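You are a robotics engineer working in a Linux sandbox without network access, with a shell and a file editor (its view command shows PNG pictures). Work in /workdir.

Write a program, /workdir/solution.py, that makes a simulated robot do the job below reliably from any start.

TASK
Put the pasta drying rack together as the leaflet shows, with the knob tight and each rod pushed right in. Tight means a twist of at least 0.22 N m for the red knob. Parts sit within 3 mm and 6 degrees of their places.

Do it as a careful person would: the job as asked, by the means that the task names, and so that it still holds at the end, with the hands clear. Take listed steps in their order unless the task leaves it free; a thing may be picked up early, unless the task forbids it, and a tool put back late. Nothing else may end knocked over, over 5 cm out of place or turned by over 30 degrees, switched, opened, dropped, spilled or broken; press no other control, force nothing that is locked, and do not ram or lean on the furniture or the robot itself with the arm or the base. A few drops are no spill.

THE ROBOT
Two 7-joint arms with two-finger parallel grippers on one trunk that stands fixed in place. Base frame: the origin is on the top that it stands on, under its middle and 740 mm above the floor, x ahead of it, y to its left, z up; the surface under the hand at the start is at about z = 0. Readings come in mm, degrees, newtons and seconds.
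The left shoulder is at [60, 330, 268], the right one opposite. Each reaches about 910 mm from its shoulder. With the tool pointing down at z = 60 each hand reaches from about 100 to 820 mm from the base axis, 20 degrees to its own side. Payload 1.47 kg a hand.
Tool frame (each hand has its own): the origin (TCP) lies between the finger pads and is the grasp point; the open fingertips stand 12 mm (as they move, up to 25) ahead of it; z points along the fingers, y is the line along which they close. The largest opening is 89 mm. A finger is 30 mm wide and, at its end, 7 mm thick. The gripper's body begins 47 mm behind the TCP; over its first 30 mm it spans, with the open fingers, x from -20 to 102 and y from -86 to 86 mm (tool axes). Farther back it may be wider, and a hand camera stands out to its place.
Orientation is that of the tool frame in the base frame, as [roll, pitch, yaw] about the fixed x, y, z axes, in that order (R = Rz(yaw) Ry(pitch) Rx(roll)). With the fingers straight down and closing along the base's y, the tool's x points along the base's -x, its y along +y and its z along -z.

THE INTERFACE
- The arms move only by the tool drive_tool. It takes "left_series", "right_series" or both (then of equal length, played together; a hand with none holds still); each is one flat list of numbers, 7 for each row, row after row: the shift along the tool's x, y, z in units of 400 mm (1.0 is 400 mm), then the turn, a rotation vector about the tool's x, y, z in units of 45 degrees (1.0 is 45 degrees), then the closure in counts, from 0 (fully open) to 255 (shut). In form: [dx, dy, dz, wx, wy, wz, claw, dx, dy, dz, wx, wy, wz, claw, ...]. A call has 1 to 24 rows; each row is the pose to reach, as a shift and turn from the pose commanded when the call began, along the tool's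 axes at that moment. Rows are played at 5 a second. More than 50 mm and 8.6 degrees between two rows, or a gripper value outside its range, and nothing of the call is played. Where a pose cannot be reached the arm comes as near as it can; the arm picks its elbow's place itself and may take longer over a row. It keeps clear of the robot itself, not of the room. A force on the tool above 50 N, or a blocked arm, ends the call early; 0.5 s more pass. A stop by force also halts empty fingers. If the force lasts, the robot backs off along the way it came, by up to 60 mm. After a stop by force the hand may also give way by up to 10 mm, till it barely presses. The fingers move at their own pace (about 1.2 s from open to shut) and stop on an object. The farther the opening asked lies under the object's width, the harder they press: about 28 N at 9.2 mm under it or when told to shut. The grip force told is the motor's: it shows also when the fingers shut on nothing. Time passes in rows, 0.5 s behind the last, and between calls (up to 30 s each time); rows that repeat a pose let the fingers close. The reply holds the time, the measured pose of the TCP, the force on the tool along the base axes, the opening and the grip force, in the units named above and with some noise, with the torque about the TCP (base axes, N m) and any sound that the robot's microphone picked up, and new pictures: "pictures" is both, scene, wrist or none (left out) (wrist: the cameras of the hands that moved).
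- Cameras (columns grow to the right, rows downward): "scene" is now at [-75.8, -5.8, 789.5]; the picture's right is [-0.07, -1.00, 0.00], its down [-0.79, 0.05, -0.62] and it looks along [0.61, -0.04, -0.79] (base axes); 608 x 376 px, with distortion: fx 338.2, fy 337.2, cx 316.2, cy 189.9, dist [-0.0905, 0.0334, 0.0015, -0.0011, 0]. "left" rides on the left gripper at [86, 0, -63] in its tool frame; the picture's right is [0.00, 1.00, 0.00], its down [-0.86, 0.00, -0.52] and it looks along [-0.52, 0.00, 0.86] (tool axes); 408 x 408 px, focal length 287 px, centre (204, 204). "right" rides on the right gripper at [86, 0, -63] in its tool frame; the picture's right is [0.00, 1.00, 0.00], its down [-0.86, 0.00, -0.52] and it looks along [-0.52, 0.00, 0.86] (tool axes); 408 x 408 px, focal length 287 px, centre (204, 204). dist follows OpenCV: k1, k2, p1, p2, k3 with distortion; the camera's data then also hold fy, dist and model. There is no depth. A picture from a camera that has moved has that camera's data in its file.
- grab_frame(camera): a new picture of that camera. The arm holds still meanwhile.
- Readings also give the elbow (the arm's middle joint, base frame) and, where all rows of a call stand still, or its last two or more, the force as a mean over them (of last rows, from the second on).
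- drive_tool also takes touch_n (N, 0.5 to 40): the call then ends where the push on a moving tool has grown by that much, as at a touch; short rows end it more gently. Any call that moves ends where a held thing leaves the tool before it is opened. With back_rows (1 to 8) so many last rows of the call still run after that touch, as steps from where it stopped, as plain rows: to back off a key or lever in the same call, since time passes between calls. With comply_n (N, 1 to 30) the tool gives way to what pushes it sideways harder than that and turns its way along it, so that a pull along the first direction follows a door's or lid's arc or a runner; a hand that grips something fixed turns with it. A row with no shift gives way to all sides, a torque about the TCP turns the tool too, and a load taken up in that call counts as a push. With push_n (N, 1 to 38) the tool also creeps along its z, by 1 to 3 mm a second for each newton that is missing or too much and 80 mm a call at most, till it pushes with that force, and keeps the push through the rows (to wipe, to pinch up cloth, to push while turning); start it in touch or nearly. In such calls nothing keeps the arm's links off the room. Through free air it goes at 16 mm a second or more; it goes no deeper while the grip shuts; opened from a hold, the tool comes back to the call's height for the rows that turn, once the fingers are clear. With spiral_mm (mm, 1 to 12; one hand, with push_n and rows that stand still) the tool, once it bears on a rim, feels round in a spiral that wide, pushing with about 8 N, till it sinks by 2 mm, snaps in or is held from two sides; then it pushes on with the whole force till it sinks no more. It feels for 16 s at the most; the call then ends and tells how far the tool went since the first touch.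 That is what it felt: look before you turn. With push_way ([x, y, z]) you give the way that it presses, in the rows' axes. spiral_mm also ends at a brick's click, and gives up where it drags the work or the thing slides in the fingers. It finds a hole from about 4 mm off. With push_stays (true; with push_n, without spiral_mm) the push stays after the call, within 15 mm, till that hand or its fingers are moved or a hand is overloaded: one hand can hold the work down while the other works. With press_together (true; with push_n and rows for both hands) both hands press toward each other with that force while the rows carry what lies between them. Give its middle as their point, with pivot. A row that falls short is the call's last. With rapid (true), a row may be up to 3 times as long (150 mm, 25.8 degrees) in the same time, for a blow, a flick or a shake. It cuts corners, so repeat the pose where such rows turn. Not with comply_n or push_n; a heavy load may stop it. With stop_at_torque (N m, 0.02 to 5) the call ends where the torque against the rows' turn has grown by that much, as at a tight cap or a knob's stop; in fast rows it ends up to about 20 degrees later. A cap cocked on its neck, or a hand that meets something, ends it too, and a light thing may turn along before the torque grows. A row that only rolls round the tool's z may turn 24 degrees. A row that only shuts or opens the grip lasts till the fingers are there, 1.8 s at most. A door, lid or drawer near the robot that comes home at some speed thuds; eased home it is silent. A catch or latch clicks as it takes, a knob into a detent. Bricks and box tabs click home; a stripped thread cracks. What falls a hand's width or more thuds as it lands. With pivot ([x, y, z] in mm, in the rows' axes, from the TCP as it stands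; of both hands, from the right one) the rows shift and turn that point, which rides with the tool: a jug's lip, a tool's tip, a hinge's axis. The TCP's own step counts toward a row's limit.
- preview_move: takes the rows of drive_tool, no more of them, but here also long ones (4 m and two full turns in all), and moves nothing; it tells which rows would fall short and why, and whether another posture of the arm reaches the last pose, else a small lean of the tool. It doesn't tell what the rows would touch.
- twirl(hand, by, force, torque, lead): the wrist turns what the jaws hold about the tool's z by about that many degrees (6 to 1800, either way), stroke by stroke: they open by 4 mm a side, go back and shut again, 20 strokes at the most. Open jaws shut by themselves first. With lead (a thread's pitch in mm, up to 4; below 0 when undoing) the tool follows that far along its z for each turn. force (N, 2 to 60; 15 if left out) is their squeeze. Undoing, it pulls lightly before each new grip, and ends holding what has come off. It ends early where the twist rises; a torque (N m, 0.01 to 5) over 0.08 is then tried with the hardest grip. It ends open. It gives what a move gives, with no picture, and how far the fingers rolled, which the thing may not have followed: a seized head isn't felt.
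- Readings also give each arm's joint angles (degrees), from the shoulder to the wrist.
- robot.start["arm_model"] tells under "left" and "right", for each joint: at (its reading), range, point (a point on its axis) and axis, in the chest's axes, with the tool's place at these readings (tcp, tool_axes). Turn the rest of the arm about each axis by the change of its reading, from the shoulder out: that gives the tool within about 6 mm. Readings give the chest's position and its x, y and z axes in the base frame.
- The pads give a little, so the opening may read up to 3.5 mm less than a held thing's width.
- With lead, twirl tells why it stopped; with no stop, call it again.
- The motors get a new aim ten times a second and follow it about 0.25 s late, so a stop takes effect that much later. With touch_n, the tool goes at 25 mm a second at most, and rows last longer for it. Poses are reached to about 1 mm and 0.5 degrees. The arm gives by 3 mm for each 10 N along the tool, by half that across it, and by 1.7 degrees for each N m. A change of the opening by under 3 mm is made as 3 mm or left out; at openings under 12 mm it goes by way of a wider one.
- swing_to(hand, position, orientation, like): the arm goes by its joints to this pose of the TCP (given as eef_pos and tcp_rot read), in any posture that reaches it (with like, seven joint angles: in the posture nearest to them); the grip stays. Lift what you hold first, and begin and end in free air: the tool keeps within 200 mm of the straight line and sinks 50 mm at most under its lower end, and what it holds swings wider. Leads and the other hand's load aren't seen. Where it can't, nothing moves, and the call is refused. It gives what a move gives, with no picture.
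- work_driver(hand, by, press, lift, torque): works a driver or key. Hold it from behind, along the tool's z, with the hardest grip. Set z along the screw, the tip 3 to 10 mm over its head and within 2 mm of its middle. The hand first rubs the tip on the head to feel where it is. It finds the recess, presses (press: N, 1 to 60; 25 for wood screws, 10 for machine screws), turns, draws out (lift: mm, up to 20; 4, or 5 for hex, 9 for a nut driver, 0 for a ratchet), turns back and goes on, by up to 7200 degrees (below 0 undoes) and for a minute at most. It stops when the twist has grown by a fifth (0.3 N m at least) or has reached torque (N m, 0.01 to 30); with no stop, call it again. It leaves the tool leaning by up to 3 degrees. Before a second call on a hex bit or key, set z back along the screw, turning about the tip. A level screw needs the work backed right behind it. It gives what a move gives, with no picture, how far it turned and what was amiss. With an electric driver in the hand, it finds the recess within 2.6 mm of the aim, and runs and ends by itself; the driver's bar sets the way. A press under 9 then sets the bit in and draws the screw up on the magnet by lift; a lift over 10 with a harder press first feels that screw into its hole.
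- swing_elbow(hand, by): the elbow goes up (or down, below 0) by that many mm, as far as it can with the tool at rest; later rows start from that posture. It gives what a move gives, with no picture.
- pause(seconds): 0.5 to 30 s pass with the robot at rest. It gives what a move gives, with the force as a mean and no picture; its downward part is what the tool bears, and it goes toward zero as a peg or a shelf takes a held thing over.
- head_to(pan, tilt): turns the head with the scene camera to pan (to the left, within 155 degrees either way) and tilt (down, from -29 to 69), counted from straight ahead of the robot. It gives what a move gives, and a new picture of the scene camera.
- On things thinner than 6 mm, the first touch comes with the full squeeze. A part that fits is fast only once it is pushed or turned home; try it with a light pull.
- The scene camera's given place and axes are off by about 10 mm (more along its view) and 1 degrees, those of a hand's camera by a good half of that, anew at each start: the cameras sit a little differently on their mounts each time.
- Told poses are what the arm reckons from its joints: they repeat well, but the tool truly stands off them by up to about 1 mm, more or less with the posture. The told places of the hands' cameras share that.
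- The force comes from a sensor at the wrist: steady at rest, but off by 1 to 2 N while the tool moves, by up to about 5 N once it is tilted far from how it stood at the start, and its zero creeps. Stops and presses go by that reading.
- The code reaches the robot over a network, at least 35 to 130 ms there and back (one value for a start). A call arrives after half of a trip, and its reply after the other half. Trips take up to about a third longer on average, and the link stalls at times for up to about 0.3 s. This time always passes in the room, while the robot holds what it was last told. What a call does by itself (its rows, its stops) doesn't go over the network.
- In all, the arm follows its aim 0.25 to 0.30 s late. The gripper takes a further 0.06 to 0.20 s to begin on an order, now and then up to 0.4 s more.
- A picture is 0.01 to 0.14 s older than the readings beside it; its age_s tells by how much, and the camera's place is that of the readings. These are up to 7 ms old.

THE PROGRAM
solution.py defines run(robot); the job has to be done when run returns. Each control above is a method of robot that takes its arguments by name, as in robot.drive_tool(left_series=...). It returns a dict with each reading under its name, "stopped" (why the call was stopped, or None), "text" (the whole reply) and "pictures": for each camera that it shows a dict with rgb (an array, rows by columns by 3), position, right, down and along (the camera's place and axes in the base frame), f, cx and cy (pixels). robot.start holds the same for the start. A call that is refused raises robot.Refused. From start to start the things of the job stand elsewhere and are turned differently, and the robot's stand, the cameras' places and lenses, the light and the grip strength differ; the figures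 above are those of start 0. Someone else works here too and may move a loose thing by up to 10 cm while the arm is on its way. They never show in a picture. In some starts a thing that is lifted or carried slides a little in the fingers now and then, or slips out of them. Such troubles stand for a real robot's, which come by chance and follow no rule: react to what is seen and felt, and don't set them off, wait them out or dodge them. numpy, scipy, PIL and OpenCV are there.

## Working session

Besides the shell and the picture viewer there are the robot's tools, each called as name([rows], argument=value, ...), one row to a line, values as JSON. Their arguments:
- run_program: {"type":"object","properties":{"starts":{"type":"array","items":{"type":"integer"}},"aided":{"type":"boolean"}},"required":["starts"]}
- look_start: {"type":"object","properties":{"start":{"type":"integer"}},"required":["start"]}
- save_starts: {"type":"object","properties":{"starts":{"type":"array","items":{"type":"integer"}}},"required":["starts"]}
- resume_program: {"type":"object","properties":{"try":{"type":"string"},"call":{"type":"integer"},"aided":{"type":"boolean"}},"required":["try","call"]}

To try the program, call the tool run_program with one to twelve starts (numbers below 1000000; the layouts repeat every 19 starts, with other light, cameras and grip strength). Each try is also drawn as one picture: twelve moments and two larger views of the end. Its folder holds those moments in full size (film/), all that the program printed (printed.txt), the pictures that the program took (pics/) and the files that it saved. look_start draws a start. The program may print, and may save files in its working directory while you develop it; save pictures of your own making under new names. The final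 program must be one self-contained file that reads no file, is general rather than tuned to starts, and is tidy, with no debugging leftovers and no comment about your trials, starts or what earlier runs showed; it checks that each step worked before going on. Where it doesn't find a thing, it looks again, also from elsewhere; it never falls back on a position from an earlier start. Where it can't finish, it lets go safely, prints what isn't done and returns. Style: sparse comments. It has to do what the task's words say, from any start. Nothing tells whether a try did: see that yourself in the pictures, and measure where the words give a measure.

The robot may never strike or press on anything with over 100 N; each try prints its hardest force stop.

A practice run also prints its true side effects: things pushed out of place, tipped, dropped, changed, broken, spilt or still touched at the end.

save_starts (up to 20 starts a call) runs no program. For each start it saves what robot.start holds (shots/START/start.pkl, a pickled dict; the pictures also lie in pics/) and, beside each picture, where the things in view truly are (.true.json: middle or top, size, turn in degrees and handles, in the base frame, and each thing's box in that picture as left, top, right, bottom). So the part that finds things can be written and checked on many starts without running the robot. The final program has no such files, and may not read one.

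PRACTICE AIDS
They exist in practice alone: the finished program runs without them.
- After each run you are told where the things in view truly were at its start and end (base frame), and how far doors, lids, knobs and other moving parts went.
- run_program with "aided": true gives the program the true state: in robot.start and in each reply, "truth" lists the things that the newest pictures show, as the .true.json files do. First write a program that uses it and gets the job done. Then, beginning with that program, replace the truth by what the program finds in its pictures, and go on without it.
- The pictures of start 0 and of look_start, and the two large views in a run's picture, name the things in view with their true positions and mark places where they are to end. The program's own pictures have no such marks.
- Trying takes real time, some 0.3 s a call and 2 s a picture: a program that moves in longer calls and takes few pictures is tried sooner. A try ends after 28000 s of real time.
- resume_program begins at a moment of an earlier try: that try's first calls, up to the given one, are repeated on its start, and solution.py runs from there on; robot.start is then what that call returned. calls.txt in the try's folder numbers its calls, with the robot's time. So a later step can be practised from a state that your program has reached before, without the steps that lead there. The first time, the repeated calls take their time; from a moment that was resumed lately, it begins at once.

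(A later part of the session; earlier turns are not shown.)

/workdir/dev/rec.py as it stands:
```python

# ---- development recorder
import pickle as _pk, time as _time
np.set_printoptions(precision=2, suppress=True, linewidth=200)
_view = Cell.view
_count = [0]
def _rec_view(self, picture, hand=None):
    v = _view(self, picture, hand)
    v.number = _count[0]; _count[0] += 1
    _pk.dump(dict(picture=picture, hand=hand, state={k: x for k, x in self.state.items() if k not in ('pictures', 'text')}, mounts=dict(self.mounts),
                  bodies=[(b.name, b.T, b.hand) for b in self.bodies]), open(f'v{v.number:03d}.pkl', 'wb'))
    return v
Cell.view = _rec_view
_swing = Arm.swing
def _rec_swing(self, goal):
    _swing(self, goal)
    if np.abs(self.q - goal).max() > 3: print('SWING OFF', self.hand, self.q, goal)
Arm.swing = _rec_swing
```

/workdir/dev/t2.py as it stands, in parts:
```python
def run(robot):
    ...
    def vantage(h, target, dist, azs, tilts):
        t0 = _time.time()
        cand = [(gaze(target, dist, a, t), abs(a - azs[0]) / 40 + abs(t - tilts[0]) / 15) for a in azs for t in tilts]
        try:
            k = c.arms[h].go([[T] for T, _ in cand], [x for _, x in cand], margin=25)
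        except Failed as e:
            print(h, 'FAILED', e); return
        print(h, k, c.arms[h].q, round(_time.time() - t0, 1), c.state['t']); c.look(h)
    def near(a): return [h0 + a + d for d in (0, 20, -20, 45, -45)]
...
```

View /workdir/start0/pics/000_scene.png

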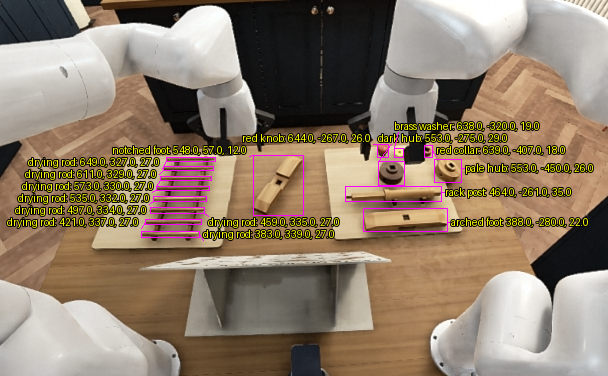

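run_program(starts=[0,2,3,4,5,6,7,8,9,10,11,12], aided=true)

```text
start 0: the program ran to its end; ended at 32 s after 23 calls; force stops 0; side effects: none; picture: runs/007_start0/film.png
truly, at the start (base frame, mm): notched foot middle [548.0, 57.0, 12.0], turned -29.0 degrees; arched foot middle [388.0, -280.0, 22.0], turned 90.0 degrees; rack post middle [464.0, -261.0, 35.0], turned -180.0 degrees; pale hub middle [553.0, -450.0, 26.0], turned -148.0 degrees; drying rod middle [649.0, 327.0, 27.0], turned -3.0 degrees; drying rod middle [611.0, 329.0, 27.0], turned -3.0 degrees; drying rod middle [573.0, 330.0, 27.0], turned -3.0 degrees; drying rod middle [535.0, 332.0, 27.0], turned -3.0 degrees; red collar middle [639.0, -407.0, 18.0], turned -35.0 degrees; dark hub middle [553.0, -275.0, 29.0], turned 90.0 degrees; drying rod middle [497.0, 334.0, 27.0], turned -3.0 degrees; drying rod middle [459.0, 335.0, 27.0], turned -3.0 degrees; drying rod middle [421.0, 337.0, 27.0], turned -3.0 degrees; drying rod middle [383.0, 339.0, 27.0], turned -3.0 degrees; brass washer middle [638.0, -320.0, 19.0], turned 90.0 degrees; red knob middle [644.0, -267.0, 26.0], turned 100.0 degrees
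truly, at the end (base frame, mm): notched foot middle [548.0, 57.0, 12.0], turned -29.0 degrees; arched foot middle [388.0, -280.0, 22.0], turned 90.0 degrees; rack post middle [464.0, -261.0, 35.0], turned -180.0 degrees; pale hub middle [553.0, -450.0, 26.0], turned -148.0 degrees; drying rod middle [649.0, 327.0, 27.0], turned -3.0 degrees; drying rod middle [611.0, 329.0, 27.0], turned -3.0 degrees; drying rod middle [573.0, 330.0, 27.0], turned -3.0 degrees; drying rod middle [535.0, 332.0, 27.0], turned -3.0 degrees; red collar middle [639.0, -407.0, 18.0], turned -35.0 degrees; dark hub middle [553.0, -275.0, 29.0], turned 90.0 degrees; drying rod middle [497.0, 334.0, 27.0], turned -3.0 degrees; drying rod middle [459.0, 335.0, 27.0], turned -3.0 degrees; drying rod middle [421.0, 337.0, 27.0], turned -3.0 degrees; drying rod middle [383.0, 339.0, 27.0], turned -3.0 degrees; brass washer middle [638.0, -320.0, 19.0], turned 90.0 degrees; red knob middle [644.0, -267.0, 26.0], turned 100.0 degrees
0.770116983196069 [331.83  52.7    0.25]
left 3 [ -10.7    7.7    7.9   94.     3.5   93.9 -164.1] 2.4 4.2
right 6 [  -0.3   10.8    8.6   90.4    6.2   93.1 -151.3] 2.0 6.3
right 0 [  28.9   27.7   14.    71.3    1.2   89.9 -137.4] 1.8 8.6
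right 0 [38.4 41.4 -4.  65.9  2.1 72.  35.3] 3.8 13.6
right 0 [ 43.2  24.6 -14.  104.5  24.3  46.7 105.9] 1.8 15.8
right 0 [ 38.1  35.3  -1.2  47.2  13.  111.8  41.2] 2.0 18.0
right 0 [ 12.8   2.9  -3.5 117.7  -2.3  48.1  11.3] 2.4 20.2
left 0 [  10.6   15.3   23.6   89.5    0.1   85.9 -146.7] 1.8 22.2
left 0 [28.7 27.1 -2.1 88.8  0.6 62.8 25.8] 4.5 27.5
left 0 [ 30.2  16.6 -11.1 115.4  22.8  45.9  93.4] 1.9 29.6
SWING OFF left [ 12.4   3.6 -15.  116.9   1.9  48.7  -4.5] [ 16.69   3.62 -19.32 117.05   2.46  48.38  -4.75]
left 0 [ 12.4   3.6 -15.  116.9   1.9  48.7  -4.5] 2.8 32.4

start 2: the program ran to its end; ended at 31 s after 24 calls; force stops 0; side effects: none; picture: runs/007_start2/film.png
truly, at the start (base frame, mm): notched foot middle [548.0, 68.0, 12.0], turned -8.0 degrees; arched foot middle [388.0, -280.0, 22.0], turned 90.0 degrees; rack post middle [464.0, -261.0, 35.0], turned -180.0 degrees; pale hub middle [553.0, -385.0, 29.0], turned 90.0 degrees; drying rod middle [654.0, 342.0, 27.0], turned 7.0 degrees; drying rod middle [616.0, 338.0, 27.0], turned 7.0 degrees; drying rod middle [578.0, 333.0, 27.0], turned 7.0 degrees; drying rod middle [541.0, 329.0, 27.0], turned 7.0 degrees; red collar middle [656.0, -388.0, 18.0], turned 136.0 degrees; dark hub middle [553.0, -275.0, 29.0], turned 90.0 degrees; drying rod middle [503.0, 324.0, 27.0], turned 7.0 degrees; drying rod middle [465.0, 320.0, 27.0], turned 7.0 degrees; drying rod middle [427.0, 315.0, 27.0], turned 7.0 degrees; drying rod middle [390.0, 311.0, 27.0], turned 7.0 degrees; brass washer middle [638.0, -320.0, 19.0], turned 90.0 degrees; red knob middle [663.0, -199.0, 26.0], turned -129.0 degrees
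truly, at the end (base frame, mm): notched foot middle [548.0, 68.0, 12.0], turned -8.0 degrees; arched foot middle [388.0, -280.0, 22.0], turned 90.0 degrees; rack post middle [464.0, -261.0, 35.0], turned -180.0 degrees; pale hub middle [553.0, -385.0, 29.0], turned 90.0 degrees; drying rod middle [654.0, 342.0, 27.0], turned 7.0 degrees; drying rod middle [616.0, 338.0, 27.0], turned 7.0 degrees; drying rod middle [578.0, 333.0, 27.0], turned 7.0 degrees; drying rod middle [541.0, 329.0, 27.0], turned 7.0 degrees; red collar middle [656.0, -388.0, 18.0], turned 136.0 degrees; dark hub middle [553.0, -275.0, 29.0], turned 90.0 degrees; drying rod middle [503.0, 324.0, 27.0], turned 7.0 degrees; drying rod middle [465.0, 320.0, 27.0], turned 7.0 degrees; drying rod middle [427.0, 315.0, 27.0], turned 7.0 degrees; drying rod middle [390.0, 311.0, 27.0], turned 7.0 degrees; brass washer middle [638.0, -320.0, 19.0], turned 90.0 degrees; red knob middle [663.0, -199.0, 26.0], turned -129.0 degrees
0.7228092982546437 [302.96 -11.51  -0.12]
left 3 [  28.7    2.3  -25.1  100.9    7.1   91.8 -158.4] 2.1 3.8
right 0 [ 114.4  -53.3  -75.3   94.6  -41.1  111.3 -139.1] 1.5 5.5
SWING OFF right [  56.5   14.4  -24.4   90.9   12.    85.7 -148.6] [  59.26   14.54  -27.64   91.01   12.79   85.72 -149.11]
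SWING OFF right [  56.5   14.4  -24.4   90.9   12.    85.7 -148.6] [  59.26   14.54  -27.64   91.01   12.79   85.72 -149.11]
right 0 [  56.5   14.4  -24.4   90.9   12.    85.7 -148.6] 3.0 8.7
right 0 [39.4 43.3 -4.7 62.7  2.5 73.4 36.4] 3.5 13.3
right 0 [ 44.5  25.6 -14.6 103.1  24.6  47.1 106.9] 2.2 15.7
SWING OFF right [ 35.7  17.   -1.9  75.1  11.5 103.3  36.1] [ 39.31  17.17  -6.53  74.88  12.64 103.57  35.2 ]
right 0 [ 35.7  17.   -1.9  75.1  11.5 103.3  36.1] 2.3 18.1
SWING OFF right [ 17.7  -3.8 -15.6 125.2  -2.2  47.6   4.4] [ 20.75  -4.01 -18.59 125.44  -2.57  47.2    4.73]
right 0 [ 17.7  -3.8 -15.6 125.2  -2.2  47.6   4.4] 2.6 20.6
left 0 [  43.5   17.4   -6.6   85.5    8.5   86.7 -145.4] 1.2 21.9
left 0 [29.2 26.3 -3.5 90.   1.  62.7 24.3] 4.2 26.2
left 0 [ 27.6  16.1  -9.7 115.6  21.9  46.5  92.7] 2.2 28.6
left 0 [ 17.3  -1.3 -11.6 122.6  -1.7  47.5   5.4] 2.1 31.3

start 3: the program ran to its end; ended at 33 s after 24 calls; force stops 0; side effects: none; picture: runs/007_start3/film.png
truly, at the start (base frame, mm): notched foot middle [485.0, 21.0, 12.0], turned 163.0 degrees; arched foot middle [388.0, -280.0, 22.0], turned 90.0 degrees; rack post middle [464.0, -261.0, 35.0], turned -180.0 degrees; pale hub middle [570.0, -401.0, 29.0], turned 85.0 degrees; drying rod middle [645.0, 297.0, 27.0], turned 2.0 degrees; drying rod middle [607.0, 296.0, 27.0], turned 2.0 degrees; drying rod middle [569.0, 295.0, 27.0], turned 2.0 degrees; drying rod middle [531.0, 293.0, 27.0], turned 2.0 degrees; red collar middle [390.0, -102.0, 18.0], turned -63.0 degrees; dark hub middle [553.0, -275.0, 29.0], turned 90.0 degrees; drying rod middle [493.0, 292.0, 27.0], turned 2.0 degrees; drying rod middle [455.0, 291.0, 27.0], turned 2.0 degrees; drying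 rod middle [417.0, 290.0, 27.0], turned 2.0 degrees; drying rod middle [379.0, 288.0, 27.0], turned 2.0 degrees; brass washer middle [638.0, -320.0, 19.0], turned 90.0 degrees; red knob middle [660.0, -198.0, 26.0], turned -36.0 degrees
truly, at the end (base frame, mm): notched foot middle [485.0, 21.0, 12.0], turned 163.0 degrees; arched foot middle [388.0, -280.0, 22.0], turned 90.0 degrees; rack post middle [464.0, -261.0, 35.0], turned -180.0 degrees; pale hub middle [570.0, -401.0, 29.0], turned 85.0 degrees; drying rod middle [645.0, 297.0, 27.0], turned 2.0 degrees; drying rod middle [607.0, 296.0, 27.0], turned 2.0 degrees; drying rod middle [569.0, 295.0, 27.0], turned 2.0 degrees; drying rod middle [531.0, 293.0, 27.0], turned 2.0 degrees; red collar middle [390.0, -102.0, 18.0], turned -63.0 degrees; dark hub middle [553.0, -275.0, 29.0], turned 90.0 degrees; drying rod middle [493.0, 292.0, 27.0], turned 2.0 degrees; drying rod middle [455.0, 291.0, 27.0], turned 2.0 degrees; drying rod middle [417.0, 290.0, 27.0], turned 2.0 degrees; drying rod middle [379.0, 288.0, 27.0], turned 2.0 degrees; brass washer middle [638.0, -320.0, 19.0], turned 90.0 degrees; red knob middle [660.0, -198.0, 26.0], turned -36.0 degrees
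0.7331444036507181 [309.37 -19.59   0.16]
left 3 [  29.2   -0.6  -25.8  104.     7.1   91.2 -154.8] 2.2 4.0
right 0 [ 121.1  -52.8  -79.6   87.9  -43.1  112.7 -144.2] 1.8 5.8
SWING OFF right [  55.6   16.   -23.9   88.6   11.9   86.8 -152.2] [  58.12   16.28  -26.91   88.57   12.69   86.87 -152.93]
SWING OFF right [  55.6   16.   -23.9   88.6   11.9   86.8 -152.2] [  58.12   16.28  -26.91   88.57   12.69   86.87 -152.93]
right 0 [  55.6   16.   -23.9   88.6   11.9   86.8 -152.2] 3.8 9.8
right 0 [40.5 25.1 -4.4 91.6  1.4 62.5 33. ] 4.3 15.2
right 0 [ 43.   12.8 -12.5 121.   22.2  41.8 102.5] 2.0 17.6
right 0 [ 35.2  19.   -1.2  72.   10.6 104.8  32.5] 2.1 20.0
right 0 [ 16.6   1.2 -14.2 119.8   0.5  48.1  -0.7] 1.9 22.1
left 0 [  43.3   18.    -7.4   84.7    9.1   86.8 -142.4] 1.3 23.5
left 0 [36.8 20.1 -4.3 99.2  1.  60.  35. ] 4.2 28.0
left 0 [ 38.    8.1 -11.1 127.4  21.5  39.6 103.8] 2.0 30.3
SWING OFF left [ 24.5  -4.2 -19.2 125.5  -3.9  47.4  10.1] [ 29.92  -4.17 -24.41 125.32  -4.44  47.46  10.71]
left 0 [ 24.5  -4.2 -19.2 125.5  -3.9  47.4  10.1] 2.4 33.1

start 4: the program ran to its end; ended at 31 s after 24 calls; force stops 0; side effects: none; picture: runs/007_start4/film.png
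truly, at the start (base frame, mm): notched foot middle [518.0, -67.0, 12.0], turned 143.0 degrees; arched foot middle [388.0, -380.0, 22.0], turned 90.0 degrees; rack post middle [464.0, -361.0, 35.0], turned -180.0 degrees; pale hub middle [583.0, -546.0, 27.0], turned 100.0 degrees; drying rod middle [632.0, 209.0, 27.0], turned -2.0 degrees; drying rod middle [594.0, 211.0, 27.0], turned -2.0 degrees; drying rod middle [556.0, 212.0, 27.0], turned -2.0 degrees; drying rod middle [518.0, 213.0, 27.0], turned -2.0 degrees; red collar middle [524.0, -188.0, 18.0], turned 87.0 degrees; dark hub middle [553.0, -375.0, 29.0], turned 90.0 degrees; drying rod middle [480.0, 214.0, 27.0], turned -2.0 degrees; drying rod middle [442.0, 216.0, 27.0], turned -2.0 degrees; drying rod middle [404.0, 217.0, 27.0], turned -2.0 degrees; drying rod middle [366.0, 218.0, 27.0], turned -2.0 degrees; brass washer middle [638.0, -420.0, 19.0], turned 90.0 degrees; red knob middle [633.0, -295.0, 26.0], turned -48.0 degrees
truly, at the end (base frame, mm): notched foot middle [518.0, -67.0, 12.0], turned 143.0 degrees; arched foot middle [388.0, -380.0, 22.0], turned 90.0 degrees; rack post middle [464.0, -361.0, 35.0], turned -180.0 degrees; pale hub middle [583.0, -546.0, 27.0], turned 100.0 degrees; drying rod middle [632.0, 209.0, 27.0], turned -2.0 degrees; drying rod middle [594.0, 211.0, 27.0], turned -2.0 degrees; drying rod middle [556.0, 212.0, 27.0], turned -2.0 degrees; drying rod middle [518.0, 213.0, 27.0], turned -2.0 degrees; red collar middle [524.0, -188.0, 18.0], turned 87.0 degrees; dark hub middle [553.0, -375.0, 29.0], turned 90.0 degrees; drying rod middle [480.0, 214.0, 27.0], turned -2.0 degrees; drying rod middle [442.0, 216.0, 27.0], turned -2.0 degrees; drying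 rod middle [404.0, 217.0, 27.0], turned -2.0 degrees; drying rod middle [366.0, 218.0, 27.0], turned -2.0 degrees; brass washer middle [638.0, -420.0, 19.0], turned 90.0 degrees; red knob middle [633.0, -295.0, 26.0], turned -48.0 degrees
0.7395923607674549 [315.07 -87.52  -0.12]
left 3 [  25.2    7.2  -13.5   95.1    9.6   92.  -150.3] 2.2 4.0
right 0 [ 110.   -54.4  -77.    90.3  -45.   114.5 -148.3] 1.5 5.8
right 0 [ 140.2  -45.7  -84.4   96.6  -35.9   95.  -119.6] 1.5 7.5
SWING OFF right [ 93.5  -8.9 -55.7  96.9  -8.8  78.2 -51.5] [ 98.14 -10.67 -59.12  97.11 -10.68  78.23 -50.28]
right 0 [ 53.9  23.9 -31.3  97.4  13.4  61.5  19.8] 4.0 12.2
right 0 [ 29.5  10.6  -9.6 123.6  21.7  42.8  95.6] 1.9 14.7
right 0 [ 26.8  10.4  -0.2  83.6   8.9 102.3  28.5] 1.9 17.1
right 0 [  7.6  -0.8 -15.2 122.    1.7  47.9  -7.4] 1.5 19.2
left 0 [  41.3   31.5    2.5   64.6    6.1   92.4 -138.1] 1.2 20.9
left 0 [42.5 36.6 -6.1 73.8  3.1 68.6 35.3] 3.6 25.3
left 0 [ 44.6  21.5 -12.6 109.1  23.8  44.7 106. ] 1.9 27.7
SWING OFF left [ 28.7   3.5 -14.7 117.1  -2.1  48.6  13.9] [ 32.13   3.68 -18.08 116.95  -1.81  48.64  14.05]
left 0 [ 28.7   3.5 -14.7 117.1  -2.1  48.6  13.9] 2.3 30.5

start 5: the program ran to its end; ended at 35 s after 25 calls; force stops 0; side effects: none; picture: runs/007_start5/film.png
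truly, at the start (base frame, mm): notched foot middle [562.0, 13.0, 12.0], turned -14.0 degrees; arched foot middle [388.0, -280.0, 22.0], turned 90.0 degrees; rack post middle [464.0, -261.0, 35.0], turned -180.0 degrees; pale hub middle [580.0, -431.0, 29.0], turned 29.0 degrees; drying rod middle [645.0, 265.0, 27.0], turned 4.0 degrees; drying rod middle [607.0, 262.0, 27.0], turned 4.0 degrees; drying rod middle [569.0, 259.0, 27.0], turned 4.0 degrees; drying rod middle [532.0, 256.0, 27.0], turned 4.0 degrees; red collar middle [537.0, -130.0, 18.0], turned 155.0 degrees; dark hub middle [553.0, -275.0, 29.0], turned 90.0 degrees; drying rod middle [494.0, 253.0, 27.0], turned 4.0 degrees; drying rod middle [456.0, 251.0, 27.0], turned 4.0 degrees; drying rod middle [418.0, 248.0, 27.0], turned 4.0 degrees; drying rod middle [380.0, 245.0, 27.0], turned 4.0 degrees; brass washer middle [638.0, -320.0, 19.0], turned 90.0 degrees; red knob middle [651.0, -240.0, 26.0], turned -31.0 degrees
truly, at the end (base frame, mm): notched foot middle [562.0, 13.0, 12.0], turned -14.0 degrees; arched foot middle [388.0, -280.0, 22.0], turned 90.0 degrees; rack post middle [464.0, -261.0, 35.0], turned -180.0 degrees; pale hub middle [580.0, -431.0, 29.0], turned 29.0 degrees; drying rod middle [645.0, 265.0, 27.0], turned 4.0 degrees; drying rod middle [607.0, 262.0, 27.0], turned 4.0 degrees; drying rod middle [569.0, 259.0, 27.0], turned 4.0 degrees; drying rod middle [532.0, 256.0, 27.0], turned 4.0 degrees; red collar middle [537.0, -130.0, 18.0], turned 155.0 degrees; dark hub middle [553.0, -275.0, 29.0], turned 90.0 degrees; drying rod middle [494.0, 253.0, 27.0], turned 4.0 degrees; drying rod middle [456.0, 251.0, 27.0], turned 4.0 degrees; drying rod middle [418.0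, 248.0, 27.0], turned 4.0 degrees; drying rod middle [380.0, 245.0, 27.0], turned 4.0 degrees; brass washer middle [638.0, -320.0, 19.0], turned 90.0 degrees; red knob middle [651.0, -240.0, 26.0], turned -31.0 degrees
0.7424632887711993 [300.69  24.56   0.06]
left 0 [ 111.3  -54.9  -72.5   97.6  -41.8  112.2 -139.6] 2.1 4.3
right 0 [ 119.3  -52.   -76.8   93.8  -39.5  110.1 -136.3] 1.2 6.0
SWING OFF right [  85.9  -15.3  -49.1   89.5  -11.    98.2 -142.7] [  89.43  -16.45  -51.26   89.35  -12.47   98.68 -141.65]
SWING OFF right [  56.9   19.1  -22.5   84.6   13.7   87.4 -146.5] [  59.56   19.1   -25.73   84.9    14.56   87.26 -147.  ]
SWING OFF right [  56.9   19.1  -22.5   84.6   13.7   87.4 -146.5] [  59.56   19.1   -25.73   84.9    14.56   87.26 -147.  ]
right 0 [  56.9   19.1  -22.5   84.6   13.7   87.4 -146.5] 2.5 9.1
right 0 [35.5 37.8 -5.2 71.9  2.7 69.4 31. ] 3.0 13.6
right 0 [ 37.3  23.2 -12.6 106.3  24.   47.1 100.6] 1.6 15.9
right 0 [ 37.7  21.9  -0.4  68.2  11.8 104.4  39.2] 1.5 18.1
right 0 [ 20.4  -3.2 -13.6 124.7  -2.7  47.3   8.7] 1.5 20.3
SWING OFF left [  56.5   13.   -24.5   92.6   10.9   85.5 -150.1] [  59.6    13.2   -28.14   92.63   11.98   85.53 -150.87]
SWING OFF left [  56.5   13.   -24.5   92.6   10.9   85.5 -150.1] [  59.6    13.2   -28.14   92.63   11.98   85.53 -150.87]
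left 0 [  56.5   13.   -24.5   92.6   10.9   85.5 -150.1] 2.7 24.2
left 0 [32.3 34.4 -3.1 77.3  1.1 67.2 28.8] 3.0 28.7
left 0 [ 35.   21.7 -12.6 108.2  23.8  47.5  97.4] 2.0 31.8
SWING OFF left [ 18.9  -2.9 -17.9 124.3  -0.9  47.2   1. ] [ 23.47  -2.92 -22.28 124.19  -1.67  47.32   1.64]
left 0 [ 18.9  -2.9 -17.9 124.3  -0.9  47.2   1. ] 1.9 34.6

start 6: the program ran to its end; ended at 37 s after 26 calls; force stops 0; side effects: none; picture: runs/007_start6/film.png
truly, at the start (base frame, mm): notched foot middle [481.0, 16.0, 12.0], turned 34.0 degrees; arched foot middle [388.0, -280.0, 22.0], turned 90.0 degrees; rack post middle [464.0, -261.0, 35.0], turned -180.0 degrees; pale hub middle [553.0, -385.0, 29.0], turned 90.0 degrees; drying rod middle [632.0, 329.0, 27.0], turned 1.0 degrees; drying rod middle [594.0, 328.0, 27.0], turned 1.0 degrees; drying rod middle [556.0, 327.0, 27.0], turned 1.0 degrees; drying rod middle [518.0, 326.0, 27.0], turned 1.0 degrees; red collar middle [633.0, -90.0, 18.0], turned -114.0 degrees; dark hub middle [553.0, -275.0, 29.0], turned 90.0 degrees; drying rod middle [480.0, 326.0, 27.0], turned 1.0 degrees; drying rod middle [442.0, 325.0, 27.0], turned 1.0 degrees; drying rod middle [404.0, 324.0, 27.0], turned 1.0 degrees; drying rod middle [366.0, 323.0, 27.0], turned 1.0 degrees; brass washer middle [638.0, -320.0, 19.0], turned 90.0 degrees; red knob middle [667.0, -259.0, 26.0], turned -95.0 degrees
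truly, at the end (base frame, mm): notched foot middle [481.0, 16.0, 12.0], turned 34.0 degrees; arched foot middle [388.0, -280.0, 22.0], turned 90.0 degrees; rack post middle [464.0, -261.0, 35.0], turned -180.0 degrees; pale hub middle [553.0, -385.0, 29.0], turned 90.0 degrees; drying rod middle [632.0, 329.0, 27.0], turned 1.0 degrees; drying rod middle [594.0, 328.0, 27.0], turned 1.0 degrees; drying rod middle [556.0, 327.0, 27.0], turned 1.0 degrees; drying rod middle [518.0, 326.0, 27.0], turned 1.0 degrees; red collar middle [633.0, -90.0, 18.0], turned -114.0 degrees; dark hub middle [553.0, -275.0, 29.0], turned 90.0 degrees; drying rod middle [480.0, 326.0, 27.0], turned 1.0 degrees; drying rod middle [442.0, 325.0, 27.0], turned 1.0 degrees; drying rod middle [404.0, 324.0, 27.0], turned 1.0 degrees; drying rod middle [366.0, 323.0, 27.0], turned 1.0 degrees; brass washer middle [638.0, -320.0, 19.0], turned 90.0 degrees; red knob middle [667.0, -259.0, 26.0], turned -95.0 degrees
0.7748894557647916 [317.23  57.2   -0.01]
left 0 [ 110.9  -54.6  -74.9   93.5  -43.3  113.7 -144.6] 3.9 5.6
right 0 [ 127.6  -50.5  -81.9   88.4  -38.8  109.1 -135.6] 1.6 7.4
SWING OFF right [  88.6  -11.   -49.9   80.9  -10.1   99.9 -141.4] [  91.84  -11.8   -52.11   80.94  -11.23   99.92 -140.7 ]
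SWING OFF right [  53.6   26.5  -18.8   73.5   15.1   90.4 -145. ] [  56.08   26.9   -22.31   73.49   16.34   90.74 -145.81]
SWING OFF right [  53.6   26.5  -18.8   73.5   15.1   90.4 -145. ] [  56.08   26.9   -22.31   73.49   16.34   90.74 -145.81]
right 0 [  53.6   26.5  -18.8   73.5   15.1   90.4 -145. ] 2.9 10.9
right 0 [40.7 23.6 -4.9 94.1  1.1 61.5 35.8] 3.6 15.3
right 0 [ 43.   11.2 -12.4 123.4  22.   40.5 104.9] 1.6 17.6
right 0 [ 39.4  32.7  -1.3  51.8  13.2 110.1  41. ] 1.9 19.9
right 0 [ 14.    1.3  -3.7 119.6  -2.5  48.1  12.1] 2.1 22.3
left 0 [  53.6   12.1  -25.6   93.8   10.3   85.6 -153.9] 3.1 26.1
left 0 [41.2 20.2 -8.3 99.1  2.3 60.  32.1] 4.0 31.4
left 0 [ 38.6   8.8 -11.3 126.4  22.1  40.7 101.2] 1.6 33.7
SWING OFF left [ 18.4   0.1 -21.6 121.1   1.   47.5  -4.1] [ 26.7    0.2  -29.95 120.95   1.02  47.69  -3.99]
left 0 [ 18.4   0.1 -21.6 121.1   1.   47.5  -4.1] 2.2 36.8

start 7: the program ran to its end; ended at 34 s after 25 calls; force stops 0; side effects: none; picture: runs/007_start7/film.png
truly, at the start (base frame, mm): notched foot middle [449.0, 36.0, 12.0], turned 137.0 degrees; arched foot middle [389.0, -284.0, 22.0], turned 91.0 degrees; rack post middle [464.0, -265.0, 35.0], turned -179.0 degrees; pale hub middle [555.0, -387.0, 29.0], turned 91.0 degrees; drying rod middle [642.0, 316.0, 27.0], turned 0.0 degrees; drying rod middle [604.0, 316.0, 27.0], turned 0.0 degrees; drying rod middle [566.0, 316.0, 27.0], turned 0.0 degrees; drying rod middle [528.0, 316.0, 27.0], turned 0.0 degrees; dark hub middle [554.0, -277.0, 29.0], turned 91.0 degrees; drying rod middle [490.0, 316.0, 27.0], turned 0.0 degrees; drying rod middle [452.0, 316.0, 27.0], turned 0.0 degrees; drying rod middle [414.0, 316.0, 27.0], turned 0.0 degrees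; drying rod middle [376.0, 316.0, 27.0], turned 0.0 degrees; brass washer middle [639.0, -322.0, 19.0], turned 91.0 degrees; red knob middle [638.0, -232.0, 26.0], turned 91.0 degrees; hub board middle [514.0, -263.0, 18.0], turned 91.0 degrees
truly, at the end (base frame, mm): notched foot middle [449.0, 36.0, 12.0], turned 137.0 degrees; arched foot middle [389.0, -284.0, 22.0], turned 91.0 degrees; rack post middle [464.0, -265.0, 35.0], turned -179.0 degrees; pale hub middle [555.0, -387.0, 29.0], turned 91.0 degrees; drying rod middle [642.0, 316.0, 27.0], turned 0.0 degrees; drying rod middle [604.0, 316.0, 27.0], turned 0.0 degrees; drying rod middle [566.0, 316.0, 27.0], turned 0.0 degrees; drying rod middle [528.0, 316.0, 27.0], turned 0.0 degrees; red collar middle [669.0, -420.0, 18.0], turned 137.0 degrees; dark hub middle [554.0, -277.0, 29.0], turned 91.0 degrees; drying rod middle [490.0, 316.0, 27.0], turned 0.0 degrees; drying rod middle [452.0, 316.0, 27.0], turned 0.0 degrees; drying rod middle [414.0, 316.0, 27.0], turned 0.0 degrees; drying rod middle [376.0, 316.0, 27.0], turned 0.0 degrees; brass washer middle [639.0, -322.0, 19.0], turned 91.0 degrees; red knob middle [638.0, -232.0, 26.0], turned 91.0 degrees
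0.7536888873189832 [324.99  -3.79  -0.1 ]
left 0 [ 116.4  -52.7  -76.2   94.1  -40.4  110.5 -138. ] 2.7 4.3
right 0 [ 123.9  -51.8  -82.1   85.7  -42.   112.1 -143. ] 1.6 6.1
SWING OFF right [  52.8   20.1  -21.8   83.1   12.8   88.2 -151.2] [  55.32   20.31  -25.08   83.11   14.01   88.34 -151.78]
SWING OFF right [  52.8   20.1  -21.8   83.1   12.8   88.2 -151.2] [  55.32   20.31  -25.08   83.11   14.01   88.34 -151.78]
right 0 [  52.8   20.1  -21.8   83.1   12.8   88.2 -151.2] 2.5 9.2
right 0 [43.4 21.5 -3.8 97.   0.6 60.9 38.6] 4.2 13.7
right 0 [ 45.2   8.6 -10.4 127.1  21.3  38.4 108. ] 2.0 15.9
right 0 [ 34.6  23.6  -0.5  65.4  10.8 106.3  34.5] 2.4 18.2
right 0 [ 16.4   2.5 -13.  118.4  -0.1  47.8   2.3] 1.7 20.2
SWING OFF left [  52.9   19.8  -22.    83.3   13.2   87.8 -149.1] [  55.36   20.39  -25.08   83.05   14.4    88.12 -149.69]
SWING OFF left [  52.9   19.8  -22.    83.3   13.2   87.8 -149.1] [  55.36   20.39  -25.08   83.05   14.4    88.12 -149.69]
left 0 [  52.9   19.8  -22.    83.3   13.2   87.8 -149.1] 3.2 24.0
left 0 [ 39.7  13.1  -6.1 108.9   0.8  57.4  34.3] 5.0 29.2
SWING OFF left [ 38.2   1.9 -10.8 134.9  20.4  38.4 103.2] [ 34.86   1.84  -7.35 135.07  20.21  38.15 103.16]
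left 0 [ 38.2   1.9 -10.8 134.9  20.4  38.4 103.2] 2.1 31.4
SWING OFF left [ 23.8   0.6 -20.3 120.4  -0.6  48.    4.7] [ 29.55   0.51 -26.01 120.63  -0.92  47.75   5.17]
left 0 [ 23.8   0.6 -20.3 120.4  -0.6  48.    4.7] 2.4 34.1

start 8: the program ran to its end; ended at 35 s after 24 calls; force stops 0; side effects: none; picture: runs/007_start8/film.png
truly, at the start (base frame, mm): notched foot middle [574.0, -59.0, 12.0], turned -7.0 degrees; arched foot middle [388.0, -380.0, 22.0], turned 90.0 degrees; rack post middle [464.0, -361.0, 35.0], turned -180.0 degrees; pale hub middle [556.0, -544.0, 27.0], turned 138.0 degrees; drying rod middle [642.0, 168.0, 27.0], turned 2.0 degrees; drying rod middle [604.0, 167.0, 27.0], turned 2.0 degrees; drying rod middle [566.0, 165.0, 27.0], turned 2.0 degrees; drying rod middle [528.0, 164.0, 27.0], turned 2.0 degrees; red collar middle [557.0, -210.0, 18.0], turned -154.0 degrees; dark hub middle [553.0, -375.0, 29.0], turned 90.0 degrees; drying rod middle [490.0, 163.0, 27.0], turned 2.0 degrees; drying rod middle [453.0, 161.0, 27.0], turned 2.0 degrees; drying rod middle [415.0, 160.0, 27.0], turned 2.0 degrees; drying rod middle [377.0, 159.0, 27.0], turned 2.0 degrees; brass washer middle [638.0, -420.0, 19.0], turned 90.0 degrees; red knob middle [667.0, -360.0, 26.0], turned 147.0 degrees
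truly, at the end (base frame, mm): notched foot middle [574.0, -59.0, 12.0], turned -7.0 degrees; arched foot middle [388.0, -380.0, 22.0], turned 90.0 degrees; rack post middle [464.0, -361.0, 35.0], turned -180.0 degrees; pale hub middle [556.0, -544.0, 27.0], turned 138.0 degrees; drying rod middle [642.0, 168.0, 27.0], turned 2.0 degrees; drying rod middle [604.0, 167.0, 27.0], turned 2.0 degrees; drying rod middle [566.0, 165.0, 27.0], turned 2.0 degrees; drying rod middle [528.0, 164.0, 27.0], turned 2.0 degrees; red collar middle [557.0, -210.0, 18.0], turned -154.0 degrees; dark hub middle [553.0, -375.0, 29.0], turned 90.0 degrees; drying rod middle [490.0, 163.0, 27.0], turned 2.0 degrees; drying rod middle [453.0, 161.0, 27.0], turned 2.0 degrees; drying rod middle [415.0, 160.0, 27.0], turned 2.0 degrees; drying rod middle [377.0, 159.0, 27.0], turned 2.0 degrees; brass washer middle [638.0, -420.0, 19.0], turned 90.0 degrees; red knob middle [667.0, -360.0, 26.0], turned 147.0 degrees
0.7427002001520389 [311.55 -16.84  -0.07]
left 3 [  -3.8    1.2    7.8  101.8    6.5   91.6 -155.4] 2.0 4.6
right 0 [ 120.3  -52.5  -79.5   88.6  -42.4  112.7 -143. ] 1.4 6.7
SWING OFF right [  55.3   16.   -23.7   88.6   12.    86.5 -151.2] [  57.69   16.47  -26.76   88.42   12.91   86.76 -151.99]
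SWING OFF right [  55.3   16.   -23.7   88.6   12.    86.5 -151.2] [  57.69   16.47  -26.76   88.42   12.91   86.76 -151.99]
right 0 [  55.3   16.   -23.7   88.6   12.    86.5 -151.2] 3.2 11.4
right 0 [28.  32.1 -2.7 80.9  0.8 65.9 24.2] 3.1 15.8
right 0 [ 29.5  21.  -12.3 108.8  23.7  49.   91.6] 1.6 18.0
SWING OFF right [ 31.2  19.4   3.9  71.6   9.1 104.7  34.7] [ 34.65  19.39  -0.85  71.57  10.59 104.82  33.72]
right 0 [ 31.2  19.4   3.9  71.6   9.1 104.7  34.7] 1.4 20.1
right 0 [ 12.    0.3  -9.7 120.8  -0.4  47.8   1.1] 1.9 23.0
left 0 [  25.9   18.7   14.1   84.3    2.8   86.3 -139.5] 1.0 24.5
left 0 [37.1 47.7 -4.5 55.3  2.7 75.9 35. ] 3.4 29.7
left 0 [ 23.6  28.3   7.   98.6  11.6  46.8 113.8] 1.8 32.2
left 0 [  4.8  -2.    0.4 123.4  -1.8  47.7   7.8] 2.1 35.2

start 9: the program ran to its end; ended at 34 s after 24 calls; force stops 0; side effects: none; picture: runs/007_start9/film.png
truly, at the start (base frame, mm): notched foot middle [538.0, 7.0, 12.0], turned 152.0 degrees; arched foot middle [388.0, -280.0, 22.0], turned 90.0 degrees; rack post middle [464.0, -261.0, 35.0], turned -180.0 degrees; pale hub middle [558.0, -402.0, 29.0], turned -99.0 degrees; drying rod middle [643.0, 295.0, 27.0], turned -3.0 degrees; drying rod middle [605.0, 296.0, 27.0], turned -3.0 degrees; drying rod middle [567.0, 298.0, 27.0], turned -3.0 degrees; drying rod middle [529.0, 300.0, 27.0], turned -3.0 degrees; red collar middle [683.0, -125.0, 16.0], turned -99.0 degrees; dark hub middle [553.0, -275.0, 29.0], turned 90.0 degrees; drying rod middle [491.0, 302.0, 27.0], turned -3.0 degrees; drying rod middle [453.0, 303.0, 27.0], turned -3.0 degrees; drying rod middle [415.0, 305.0, 27.0], turned -3.0 degrees; drying rod middle [377.0, 307.0, 27.0], turned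 -3.0 degrees; brass washer middle [638.0, -320.0, 19.0], turned 90.0 degrees; red knob middle [642.0, -259.0, 26.0], turned 39.0 degrees
truly, at the end (base frame, mm): notched foot middle [538.0, 7.0, 12.0], turned 152.0 degrees; arched foot middle [388.0, -280.0, 22.0], turned 90.0 degrees; rack post middle [464.0, -261.0, 35.0], turned -180.0 degrees; pale hub middle [558.0, -402.0, 29.0], turned -99.0 degrees; drying rod middle [643.0, 295.0, 27.0], turned -3.0 degrees; drying rod middle [605.0, 296.0, 27.0], turned -3.0 degrees; drying rod middle [567.0, 298.0, 27.0], turned -3.0 degrees; drying rod middle [529.0, 300.0, 27.0], turned -3.0 degrees; red collar middle [683.0, -125.0, 16.0], turned -99.0 degrees; dark hub middle [553.0, -275.0, 29.0], turned 90.0 degrees; drying rod middle [491.0, 302.0, 27.0], turned -3.0 degrees; drying rod middle [453.0, 303.0, 27.0], turned -3.0 degrees; drying rod middle [415.0, 305.0, 27.0], turned -3.0 degrees; drying rod middle [377.0, 307.0, 27.0], turned -3.0 degrees; brass washer middle [638.0, -320.0, 19.0], turned 90.0 degrees; red knob middle [642.0, -259.0, 26.0], turned 39.0 degrees
0.7483301945552058 [310.75 -40.05   0.12]
left 3 [  40.1    3.3  -34.4  100.2    8.9   91.8 -155.1] 2.5 4.5
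right 0 [ 115.7  -53.4  -77.8   90.2  -42.9  113.1 -144.4] 1.5 6.3
SWING OFF right [  55.    12.9  -25.1   92.7   10.8   85.5 -152. ] [  57.61   13.12  -28.16   92.69   11.62   85.71 -152.7 ]
SWING OFF right [  55.    12.9  -25.1   92.7   10.8   85.5 -152. ] [  57.61   13.12  -28.16   92.69   11.62   85.71 -152.7 ]
right 0 [  55.    12.9  -25.1   92.7   10.8   85.5 -152. ] 2.9 9.7
right 0 [35.9 32.5 -4.2 80.4  1.6 66.3 31.3] 3.8 14.2
right 0 [ 38.9  19.2 -13.3 112.2  24.1  45.2 100.1] 1.8 16.5
right 0 [ 32.8  15.4  -1.4  77.1  10.4 103.3  32.2] 1.9 18.8
right 0 [ 14.2  -1.1 -15.1 122.5  -0.2  47.2  -1.3] 2.2 21.6
SWING OFF left [  51.5   22.1  -16.    79.5   12.6   88.4 -144.7] [  54.25   22.58  -19.54   79.22   13.92   88.67 -145.6 ]
left 0 [  51.5   22.1  -16.    79.5   12.6   88.4 -144.7] 1.7 23.8
left 0 [34.3 30.7 -3.5 83.   1.3 65.4 31.1] 3.7 28.9
left 0 [ 37.1  18.1 -12.6 113.5  23.3  45.2  99.8] 1.7 31.2
SWING OFF left [ 24.1  -0.9 -15.6 122.1  -2.7  47.5  10.7] [ 27.68  -0.75 -19.2  121.88  -2.63  47.77  10.39]
left 0 [ 24.1  -0.9 -15.6 122.1  -2.7  47.5  10.7] 2.1 33.9

start 10: the program ran to its end; ended at 35 s after 25 calls; force stops 0; side effects: none; picture: runs/007_start10/film.png
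truly, at the start (base frame, mm): notched foot middle [483.0, 89.0, 12.0], turned -170.0 degrees; arched foot middle [388.0, -280.0, 22.0], turned 90.0 degrees; rack post middle [464.0, -261.0, 35.0], turned -180.0 degrees; pale hub middle [539.0, -422.0, 29.0], turned 75.0 degrees; drying rod middle [643.0, 337.0, 27.0], turned 1.0 degrees; drying rod middle [605.0, 336.0, 27.0], turned 1.0 degrees; drying rod middle [567.0, 336.0, 27.0], turned 1.0 degrees; drying rod middle [529.0, 335.0, 27.0], turned 1.0 degrees; red collar middle [557.0, -93.0, 18.0], turned -153.0 degrees; dark hub middle [553.0, -275.0, 29.0], turned 90.0 degrees; drying rod middle [491.0, 334.0, 27.0], turned 1.0 degrees; drying rod middle [453.0, 334.0, 27.0], turned 1.0 degrees; drying rod middle [415.0, 333.0, 27.0], turned 1.0 degrees; drying rod middle [377.0, 332.0, 27.0], turned 1.0 degrees; brass washer middle [638.0, -320.0, 19.0], turned 90.0 degrees; red knob middle [638.0, -230.0, 26.0], turned 90.0 degrees
truly, at the end (base frame, mm): notched foot middle [483.0, 89.0, 12.0], turned -170.0 degrees; arched foot middle [388.0, -280.0, 22.0], turned 90.0 degrees; rack post middle [464.0, -261.0, 35.0], turned -180.0 degrees; pale hub middle [539.0, -422.0, 29.0], turned 75.0 degrees; drying rod middle [643.0, 337.0, 27.0], turned 1.0 degrees; drying rod middle [605.0, 336.0, 27.0], turned 1.0 degrees; drying rod middle [567.0, 336.0, 27.0], turned 1.0 degrees; drying rod middle [529.0, 335.0, 27.0], turned 1.0 degrees; red collar middle [557.0, -93.0, 18.0], turned -153.0 degrees; dark hub middle [553.0, -275.0, 29.0], turned 90.0 degrees; drying rod middle [491.0, 334.0, 27.0], turned 1.0 degrees; drying rod middle [453.0, 334.0, 27.0], turned 1.0 degrees; drying rod middle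 [415.0, 333.0, 27.0], turned 1.0 degrees; drying rod middle [377.0, 332.0, 27.0], turned 1.0 degrees; brass washer middle [638.0, -320.0, 19.0], turned 90.0 degrees; red knob middle [638.0, -230.0, 26.0], turned 90.0 degrees
0.8060643292479313 [306.44  33.71   0.11]
left 0 [ 114.7  -54.5  -75.    93.6  -43.1  113.1 -143.1] 2.7 4.9
right 0 [ 117.8  -52.   -75.9   95.3  -38.6  109.  -134.1] 1.3 6.6
SWING OFF right [  85.   -14.9  -48.5   89.3  -10.6   98.  -140.8] [  88.21  -15.83  -50.57   89.25  -11.7    98.28 -139.68]
SWING OFF right [  56.    19.9  -21.8   83.4   14.    87.2 -144.6] [  58.62   20.34  -25.24   83.21   15.19   87.55 -145.26]
SWING OFF right [  56.    19.9  -21.8   83.4   14.    87.2 -144.6] [  58.62   20.34  -25.24   83.21   15.19   87.55 -145.26]
right 0 [  56.    19.9  -21.8   83.4   14.    87.2 -144.6] 2.5 10.3
right 0 [45.3 33.3 -5.1 79.   2.1 67.  43. ] 3.2 15.0
right 0 [ 51.1  18.1 -14.1 114.6  22.9  41.1 114.3] 1.6 17.4
right 0 [ 38.1  23.7  -1.5  65.5  13.  105.3  40.9] 1.6 19.8
SWING OFF right [ 11.5  -4.1  -4.6 125.6  -2.8  47.4  11.1] [  7.54  -4.04  -0.61 125.64  -2.54  47.37  11.  ]
right 0 [ 11.5  -4.1  -4.6 125.6  -2.8  47.4  11.1] 1.5 22.0
SWING OFF left [  55.5   13.9  -24.4   91.4   11.3   86.2 -152.9] [  58.57   13.94  -27.83   91.67   11.77   86.04 -153.5 ]
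SWING OFF left [  55.5   13.9  -24.4   91.4   11.3   86.2 -152.9] [  58.57   13.94  -27.83   91.67   11.77   86.04 -153.5 ]
left 0 [  55.5   13.9  -24.4   91.4   11.3   86.2 -152.9] 2.4 25.5
left 0 [ 31.1  13.5  -4.1 108.3   0.6  57.2  24.3] 3.0 30.0
SWING OFF left [ 29.1   4.7 -10.4 130.8  21.1  42.4  91.2] [ 25.87   4.84  -7.13 130.69  20.74  42.49  91.13]
left 0 [ 29.1   4.7 -10.4 130.8  21.1  42.4  91.2] 1.6 32.3
SWING OFF left [ 17.2   0.3 -16.6 120.9   0.6  47.5  -2.1] [ 21.36   0.31 -20.66 120.82   0.62  47.71  -2.19]
left 0 [ 17.2   0.3 -16.6 120.9   0.6  47.5  -2.1] 2.0 35.2

start 11: the program ran to its end; ended at 36 s after 24 calls; force stops 0; side effects: none; picture: runs/007_start11/film.png
truly, at the start (base frame, mm): notched foot middle [450.0, 103.0, 12.0], turned -153.0 degrees; arched foot middle [388.0, -180.0, 22.0], turned 90.0 degrees; rack post middle [464.0, -161.0, 35.0], turned -180.0 degrees; pale hub middle [552.0, -340.0, 28.0], turned 108.0 degrees; drying rod middle [630.0, 416.0, 27.0], turned -1.0 degrees; drying rod middle [592.0, 417.0, 27.0], turned -1.0 degrees; drying rod middle [554.0, 417.0, 27.0], turned -1.0 degrees; drying rod middle [516.0, 417.0, 27.0], turned -1.0 degrees; red collar middle [574.0, -21.0, 18.0], turned 1.0 degrees; dark hub middle [553.0, -175.0, 29.0], turned 90.0 degrees; drying rod middle [478.0, 418.0, 27.0], turned -1.0 degrees; drying rod middle [440.0, 418.0, 27.0], turned -1.0 degrees; drying rod middle [402.0, 418.0, 27.0], turned -1.0 degrees; drying rod middle [364.0, 419.0, 27.0], turned -1.0 degrees; brass washer middle [638.0, -220.0, 19.0], turned 90.0 degrees; red knob middle [638.0, -130.0, 26.0], turned 90.0 degrees
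truly, at the end (base frame, mm): notched foot middle [450.0, 103.0, 12.0], turned -153.0 degrees; arched foot middle [388.0, -180.0, 22.0], turned 90.0 degrees; rack post middle [464.0, -161.0, 35.0], turned -180.0 degrees; pale hub middle [552.0, -340.0, 28.0], turned 108.0 degrees; drying rod middle [630.0, 416.0, 27.0], turned -1.0 degrees; drying rod middle [592.0, 417.0, 27.0], turned -1.0 degrees; drying rod middle [554.0, 417.0, 27.0], turned -1.0 degrees; drying rod middle [516.0, 417.0, 27.0], turned -1.0 degrees; red collar middle [574.0, -21.0, 18.0], turned 1.0 degrees; dark hub middle [553.0, -175.0, 29.0], turned 90.0 degrees; drying rod middle [478.0, 418.0, 27.0], turned -1.0 degrees; drying rod middle [440.0, 418.0, 27.0], turned -1.0 degrees; drying rod middle [402.0, 418.0, 27.0], turned -1.0 degrees; drying rod middle [364.0, 419.0, 27.0], turned -1.0 degrees; brass washer middle [638.0, -220.0, 19.0], turned 90.0 degrees; red knob middle [638.0, -130.0, 26.0], turned 90.0 degrees
0.7736792036703231 [328.16  37.81   0.21]
left 0 [ 111.   -53.8  -75.    94.5  -42.   112.3 -141.1] 2.5 4.5
right 6 [  -0.6   13.5    9.1   86.7    4.9   94.5 -154. ] 1.8 6.8
right 0 [  22.9   27.4   22.6   73.    -3.    89.9 -137.9] 1.2 8.2
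right 0 [48.6 30.9 -4.9 82.8  1.8 65.7 41.3] 4.1 13.5
right 0 [ 53.4  16.1 -13.3 117.3  22.8  40.4 112. ] 1.9 15.9
right 0 [ 37.5  33.9  -0.2  49.6  11.7 111.8  38. ] 2.0 18.4
right 0 [ 20.1   5.4 -11.7 114.6  -0.1  49.1   6.1] 1.7 20.7
left 0 [  52.2   15.   -24.4   89.7   11.7   86.3 -151.5] 4.0 25.7
SWING OFF left [ 44.6   6.9 -17.8 117.3   1.8  55.   28.1] [ 39.5    6.87 -12.61 117.23   1.11  55.02  28.7 ]
left 0 [ 44.6   6.9 -17.8 117.3   1.8  55.   28.1] 3.5 30.2
left 0 [ 23.3  -2.9  -4.2 140.1  19.9  39.4  96.4] 1.7 32.5
SWING OFF left [ 13.   -0.4 -15.  121.5  -0.2  47.6   0.3] [ 16.75  -0.36 -18.71 121.5   -0.25  47.65   0.52]
left 0 [ 13.   -0.4 -15.  121.5  -0.2  47.6   0.3] 2.2 35.5

start 12: the program ran to its end; ended at 34 s after 24 calls; force stops 0; side effects: none; picture: runs/007_start12/film.png
truly, at the start (base frame, mm): notched foot middle [434.0, 12.0, 12.0], turned -146.0 degrees; arched foot middle [388.0, -280.0, 22.0], turned 90.0 degrees; rack post middle [464.0, -261.0, 35.0], turned -180.0 degrees; pale hub middle [601.0, -441.0, 28.0], turned 165.0 degrees; drying rod middle [641.0, 286.0, 27.0], turned -5.0 degrees; drying rod middle [604.0, 289.0, 27.0], turned -5.0 degrees; drying rod middle [566.0, 293.0, 27.0], turned -5.0 degrees; drying rod middle [528.0, 296.0, 27.0], turned -5.0 degrees; red collar middle [687.0, -413.0, 15.0], turned 85.0 degrees; dark hub middle [553.0, -275.0, 29.0], turned 90.0 degrees; drying rod middle [490.0, 300.0, 27.0], turned -5.0 degrees; drying rod middle [452.0, 304.0, 27.0], turned -5.0 degrees; drying rod middle [414.0, 307.0, 27.0], turned -5.0 degrees; drying rod middle [377.0, 311.0, 27.0], turned -5.0 degrees; brass washer middle [638.0, -320.0, 19.0], turned 90.0 degrees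; red knob middle [632.0, -203.0, 26.0], turned -166.0 degrees
truly, at the end (base frame, mm): notched foot middle [434.0, 12.0, 12.0], turned -146.0 degrees; arched foot middle [388.0, -280.0, 22.0], turned 90.0 degrees; rack post middle [464.0, -261.0, 35.0], turned -180.0 degrees; pale hub middle [601.0, -441.0, 28.0], turned 165.0 degrees; drying rod middle [641.0, 286.0, 27.0], turned -5.0 degrees; drying rod middle [604.0, 289.0, 27.0], turned -5.0 degrees; drying rod middle [566.0, 293.0, 27.0], turned -5.0 degrees; drying rod middle [528.0, 296.0, 27.0], turned -5.0 degrees; red collar middle [687.0, -413.0, 15.0], turned 85.0 degrees; dark hub middle [553.0, -275.0, 29.0], turned 90.0 degrees; drying rod middle [490.0, 300.0, 27.0], turned -5.0 degrees; drying rod middle [452.0, 304.0, 27.0], turned -5.0 degrees; drying rod middle [414.0, 307.0, 27.0], turned -5.0 degrees; drying rod middle [377.0, 311.0, 27.0], turned -5.0 degrees; brass washer middle [638.0, -320.0, 19.0], turned 90.0 degrees; red knob middle [632.0, -203.0, 26.0], turned -166.0 degrees
0.7382922503730822 [308.05  29.49   0.15]
left 3 [  -6.4    7.9    8.7   93.7    3.5   94.  -163.6] 2.1 4.2
right 0 [ 112.4  -52.8  -72.9   99.3  -37.8  108.6 -131.1] 1.6 6.3
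SWING OFF right [  56.    18.   -22.9   86.1   14.    86.2 -142.6] [  58.65   18.43  -26.1    85.94   15.03   86.46 -143.26]
SWING OFF right [  56.    18.   -22.9   86.1   14.    86.2 -142.6] [  58.65   18.43  -26.1    85.94   15.03   86.46 -143.26]
right 0 [  56.    18.   -22.9   86.1   14.    86.2 -142.6] 2.8 10.3
right 0 [ 44.   15.6  -5.9 105.5   1.2  58.2  43.3] 3.5 15.7
right 0 [ 45.    2.7 -10.3 134.6  19.1  35.3 115.7] 1.6 18.1
right 0 [ 37.2  20.9  -1.7  69.8  13.1 103.2  42.8] 1.8 20.5
right 0 [  6.7  -7.2  -1.6 129.1  -2.6  47.2  12.3] 1.5 22.7
left 0 [  15.    15.7   24.5   89.1   -0.4   85.9 -146.5] 0.9 24.0
left 0 [ 39.9  13.8  -2.5 107.9  -0.1  57.4  31.5] 3.1 28.5
left 0 [ 38.1   3.4  -7.9 133.   21.   39.7  98.7] 1.6 30.8
SWING OFF left [ 19.9   3.8 -17.5 116.8   2.2  48.4  -4.5] [ 26.57   3.97 -24.31 116.84   3.04  48.39  -5.09]
left 0 [ 19.9   3.8 -17.5 116.8   2.2  48.4  -4.5] 2.2 34.0
```

```bash
cd /workdir && sed -i "s/print(h, k, c.arms\[h\].q, round(_time.time() - t0, 1), c.state\['t'\]); c.look(h)/c.look(h)/" dev/t2.py && sed -i "s/if np.abs(self.q - goal).max() > 3: print/if np.abs(self.q - goal).max() > 12: print/" dev/rec.py && cat src/[a-e]_*.py dev/rec.py dev/t2.py > solution.py
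```

```text
(no output)
```

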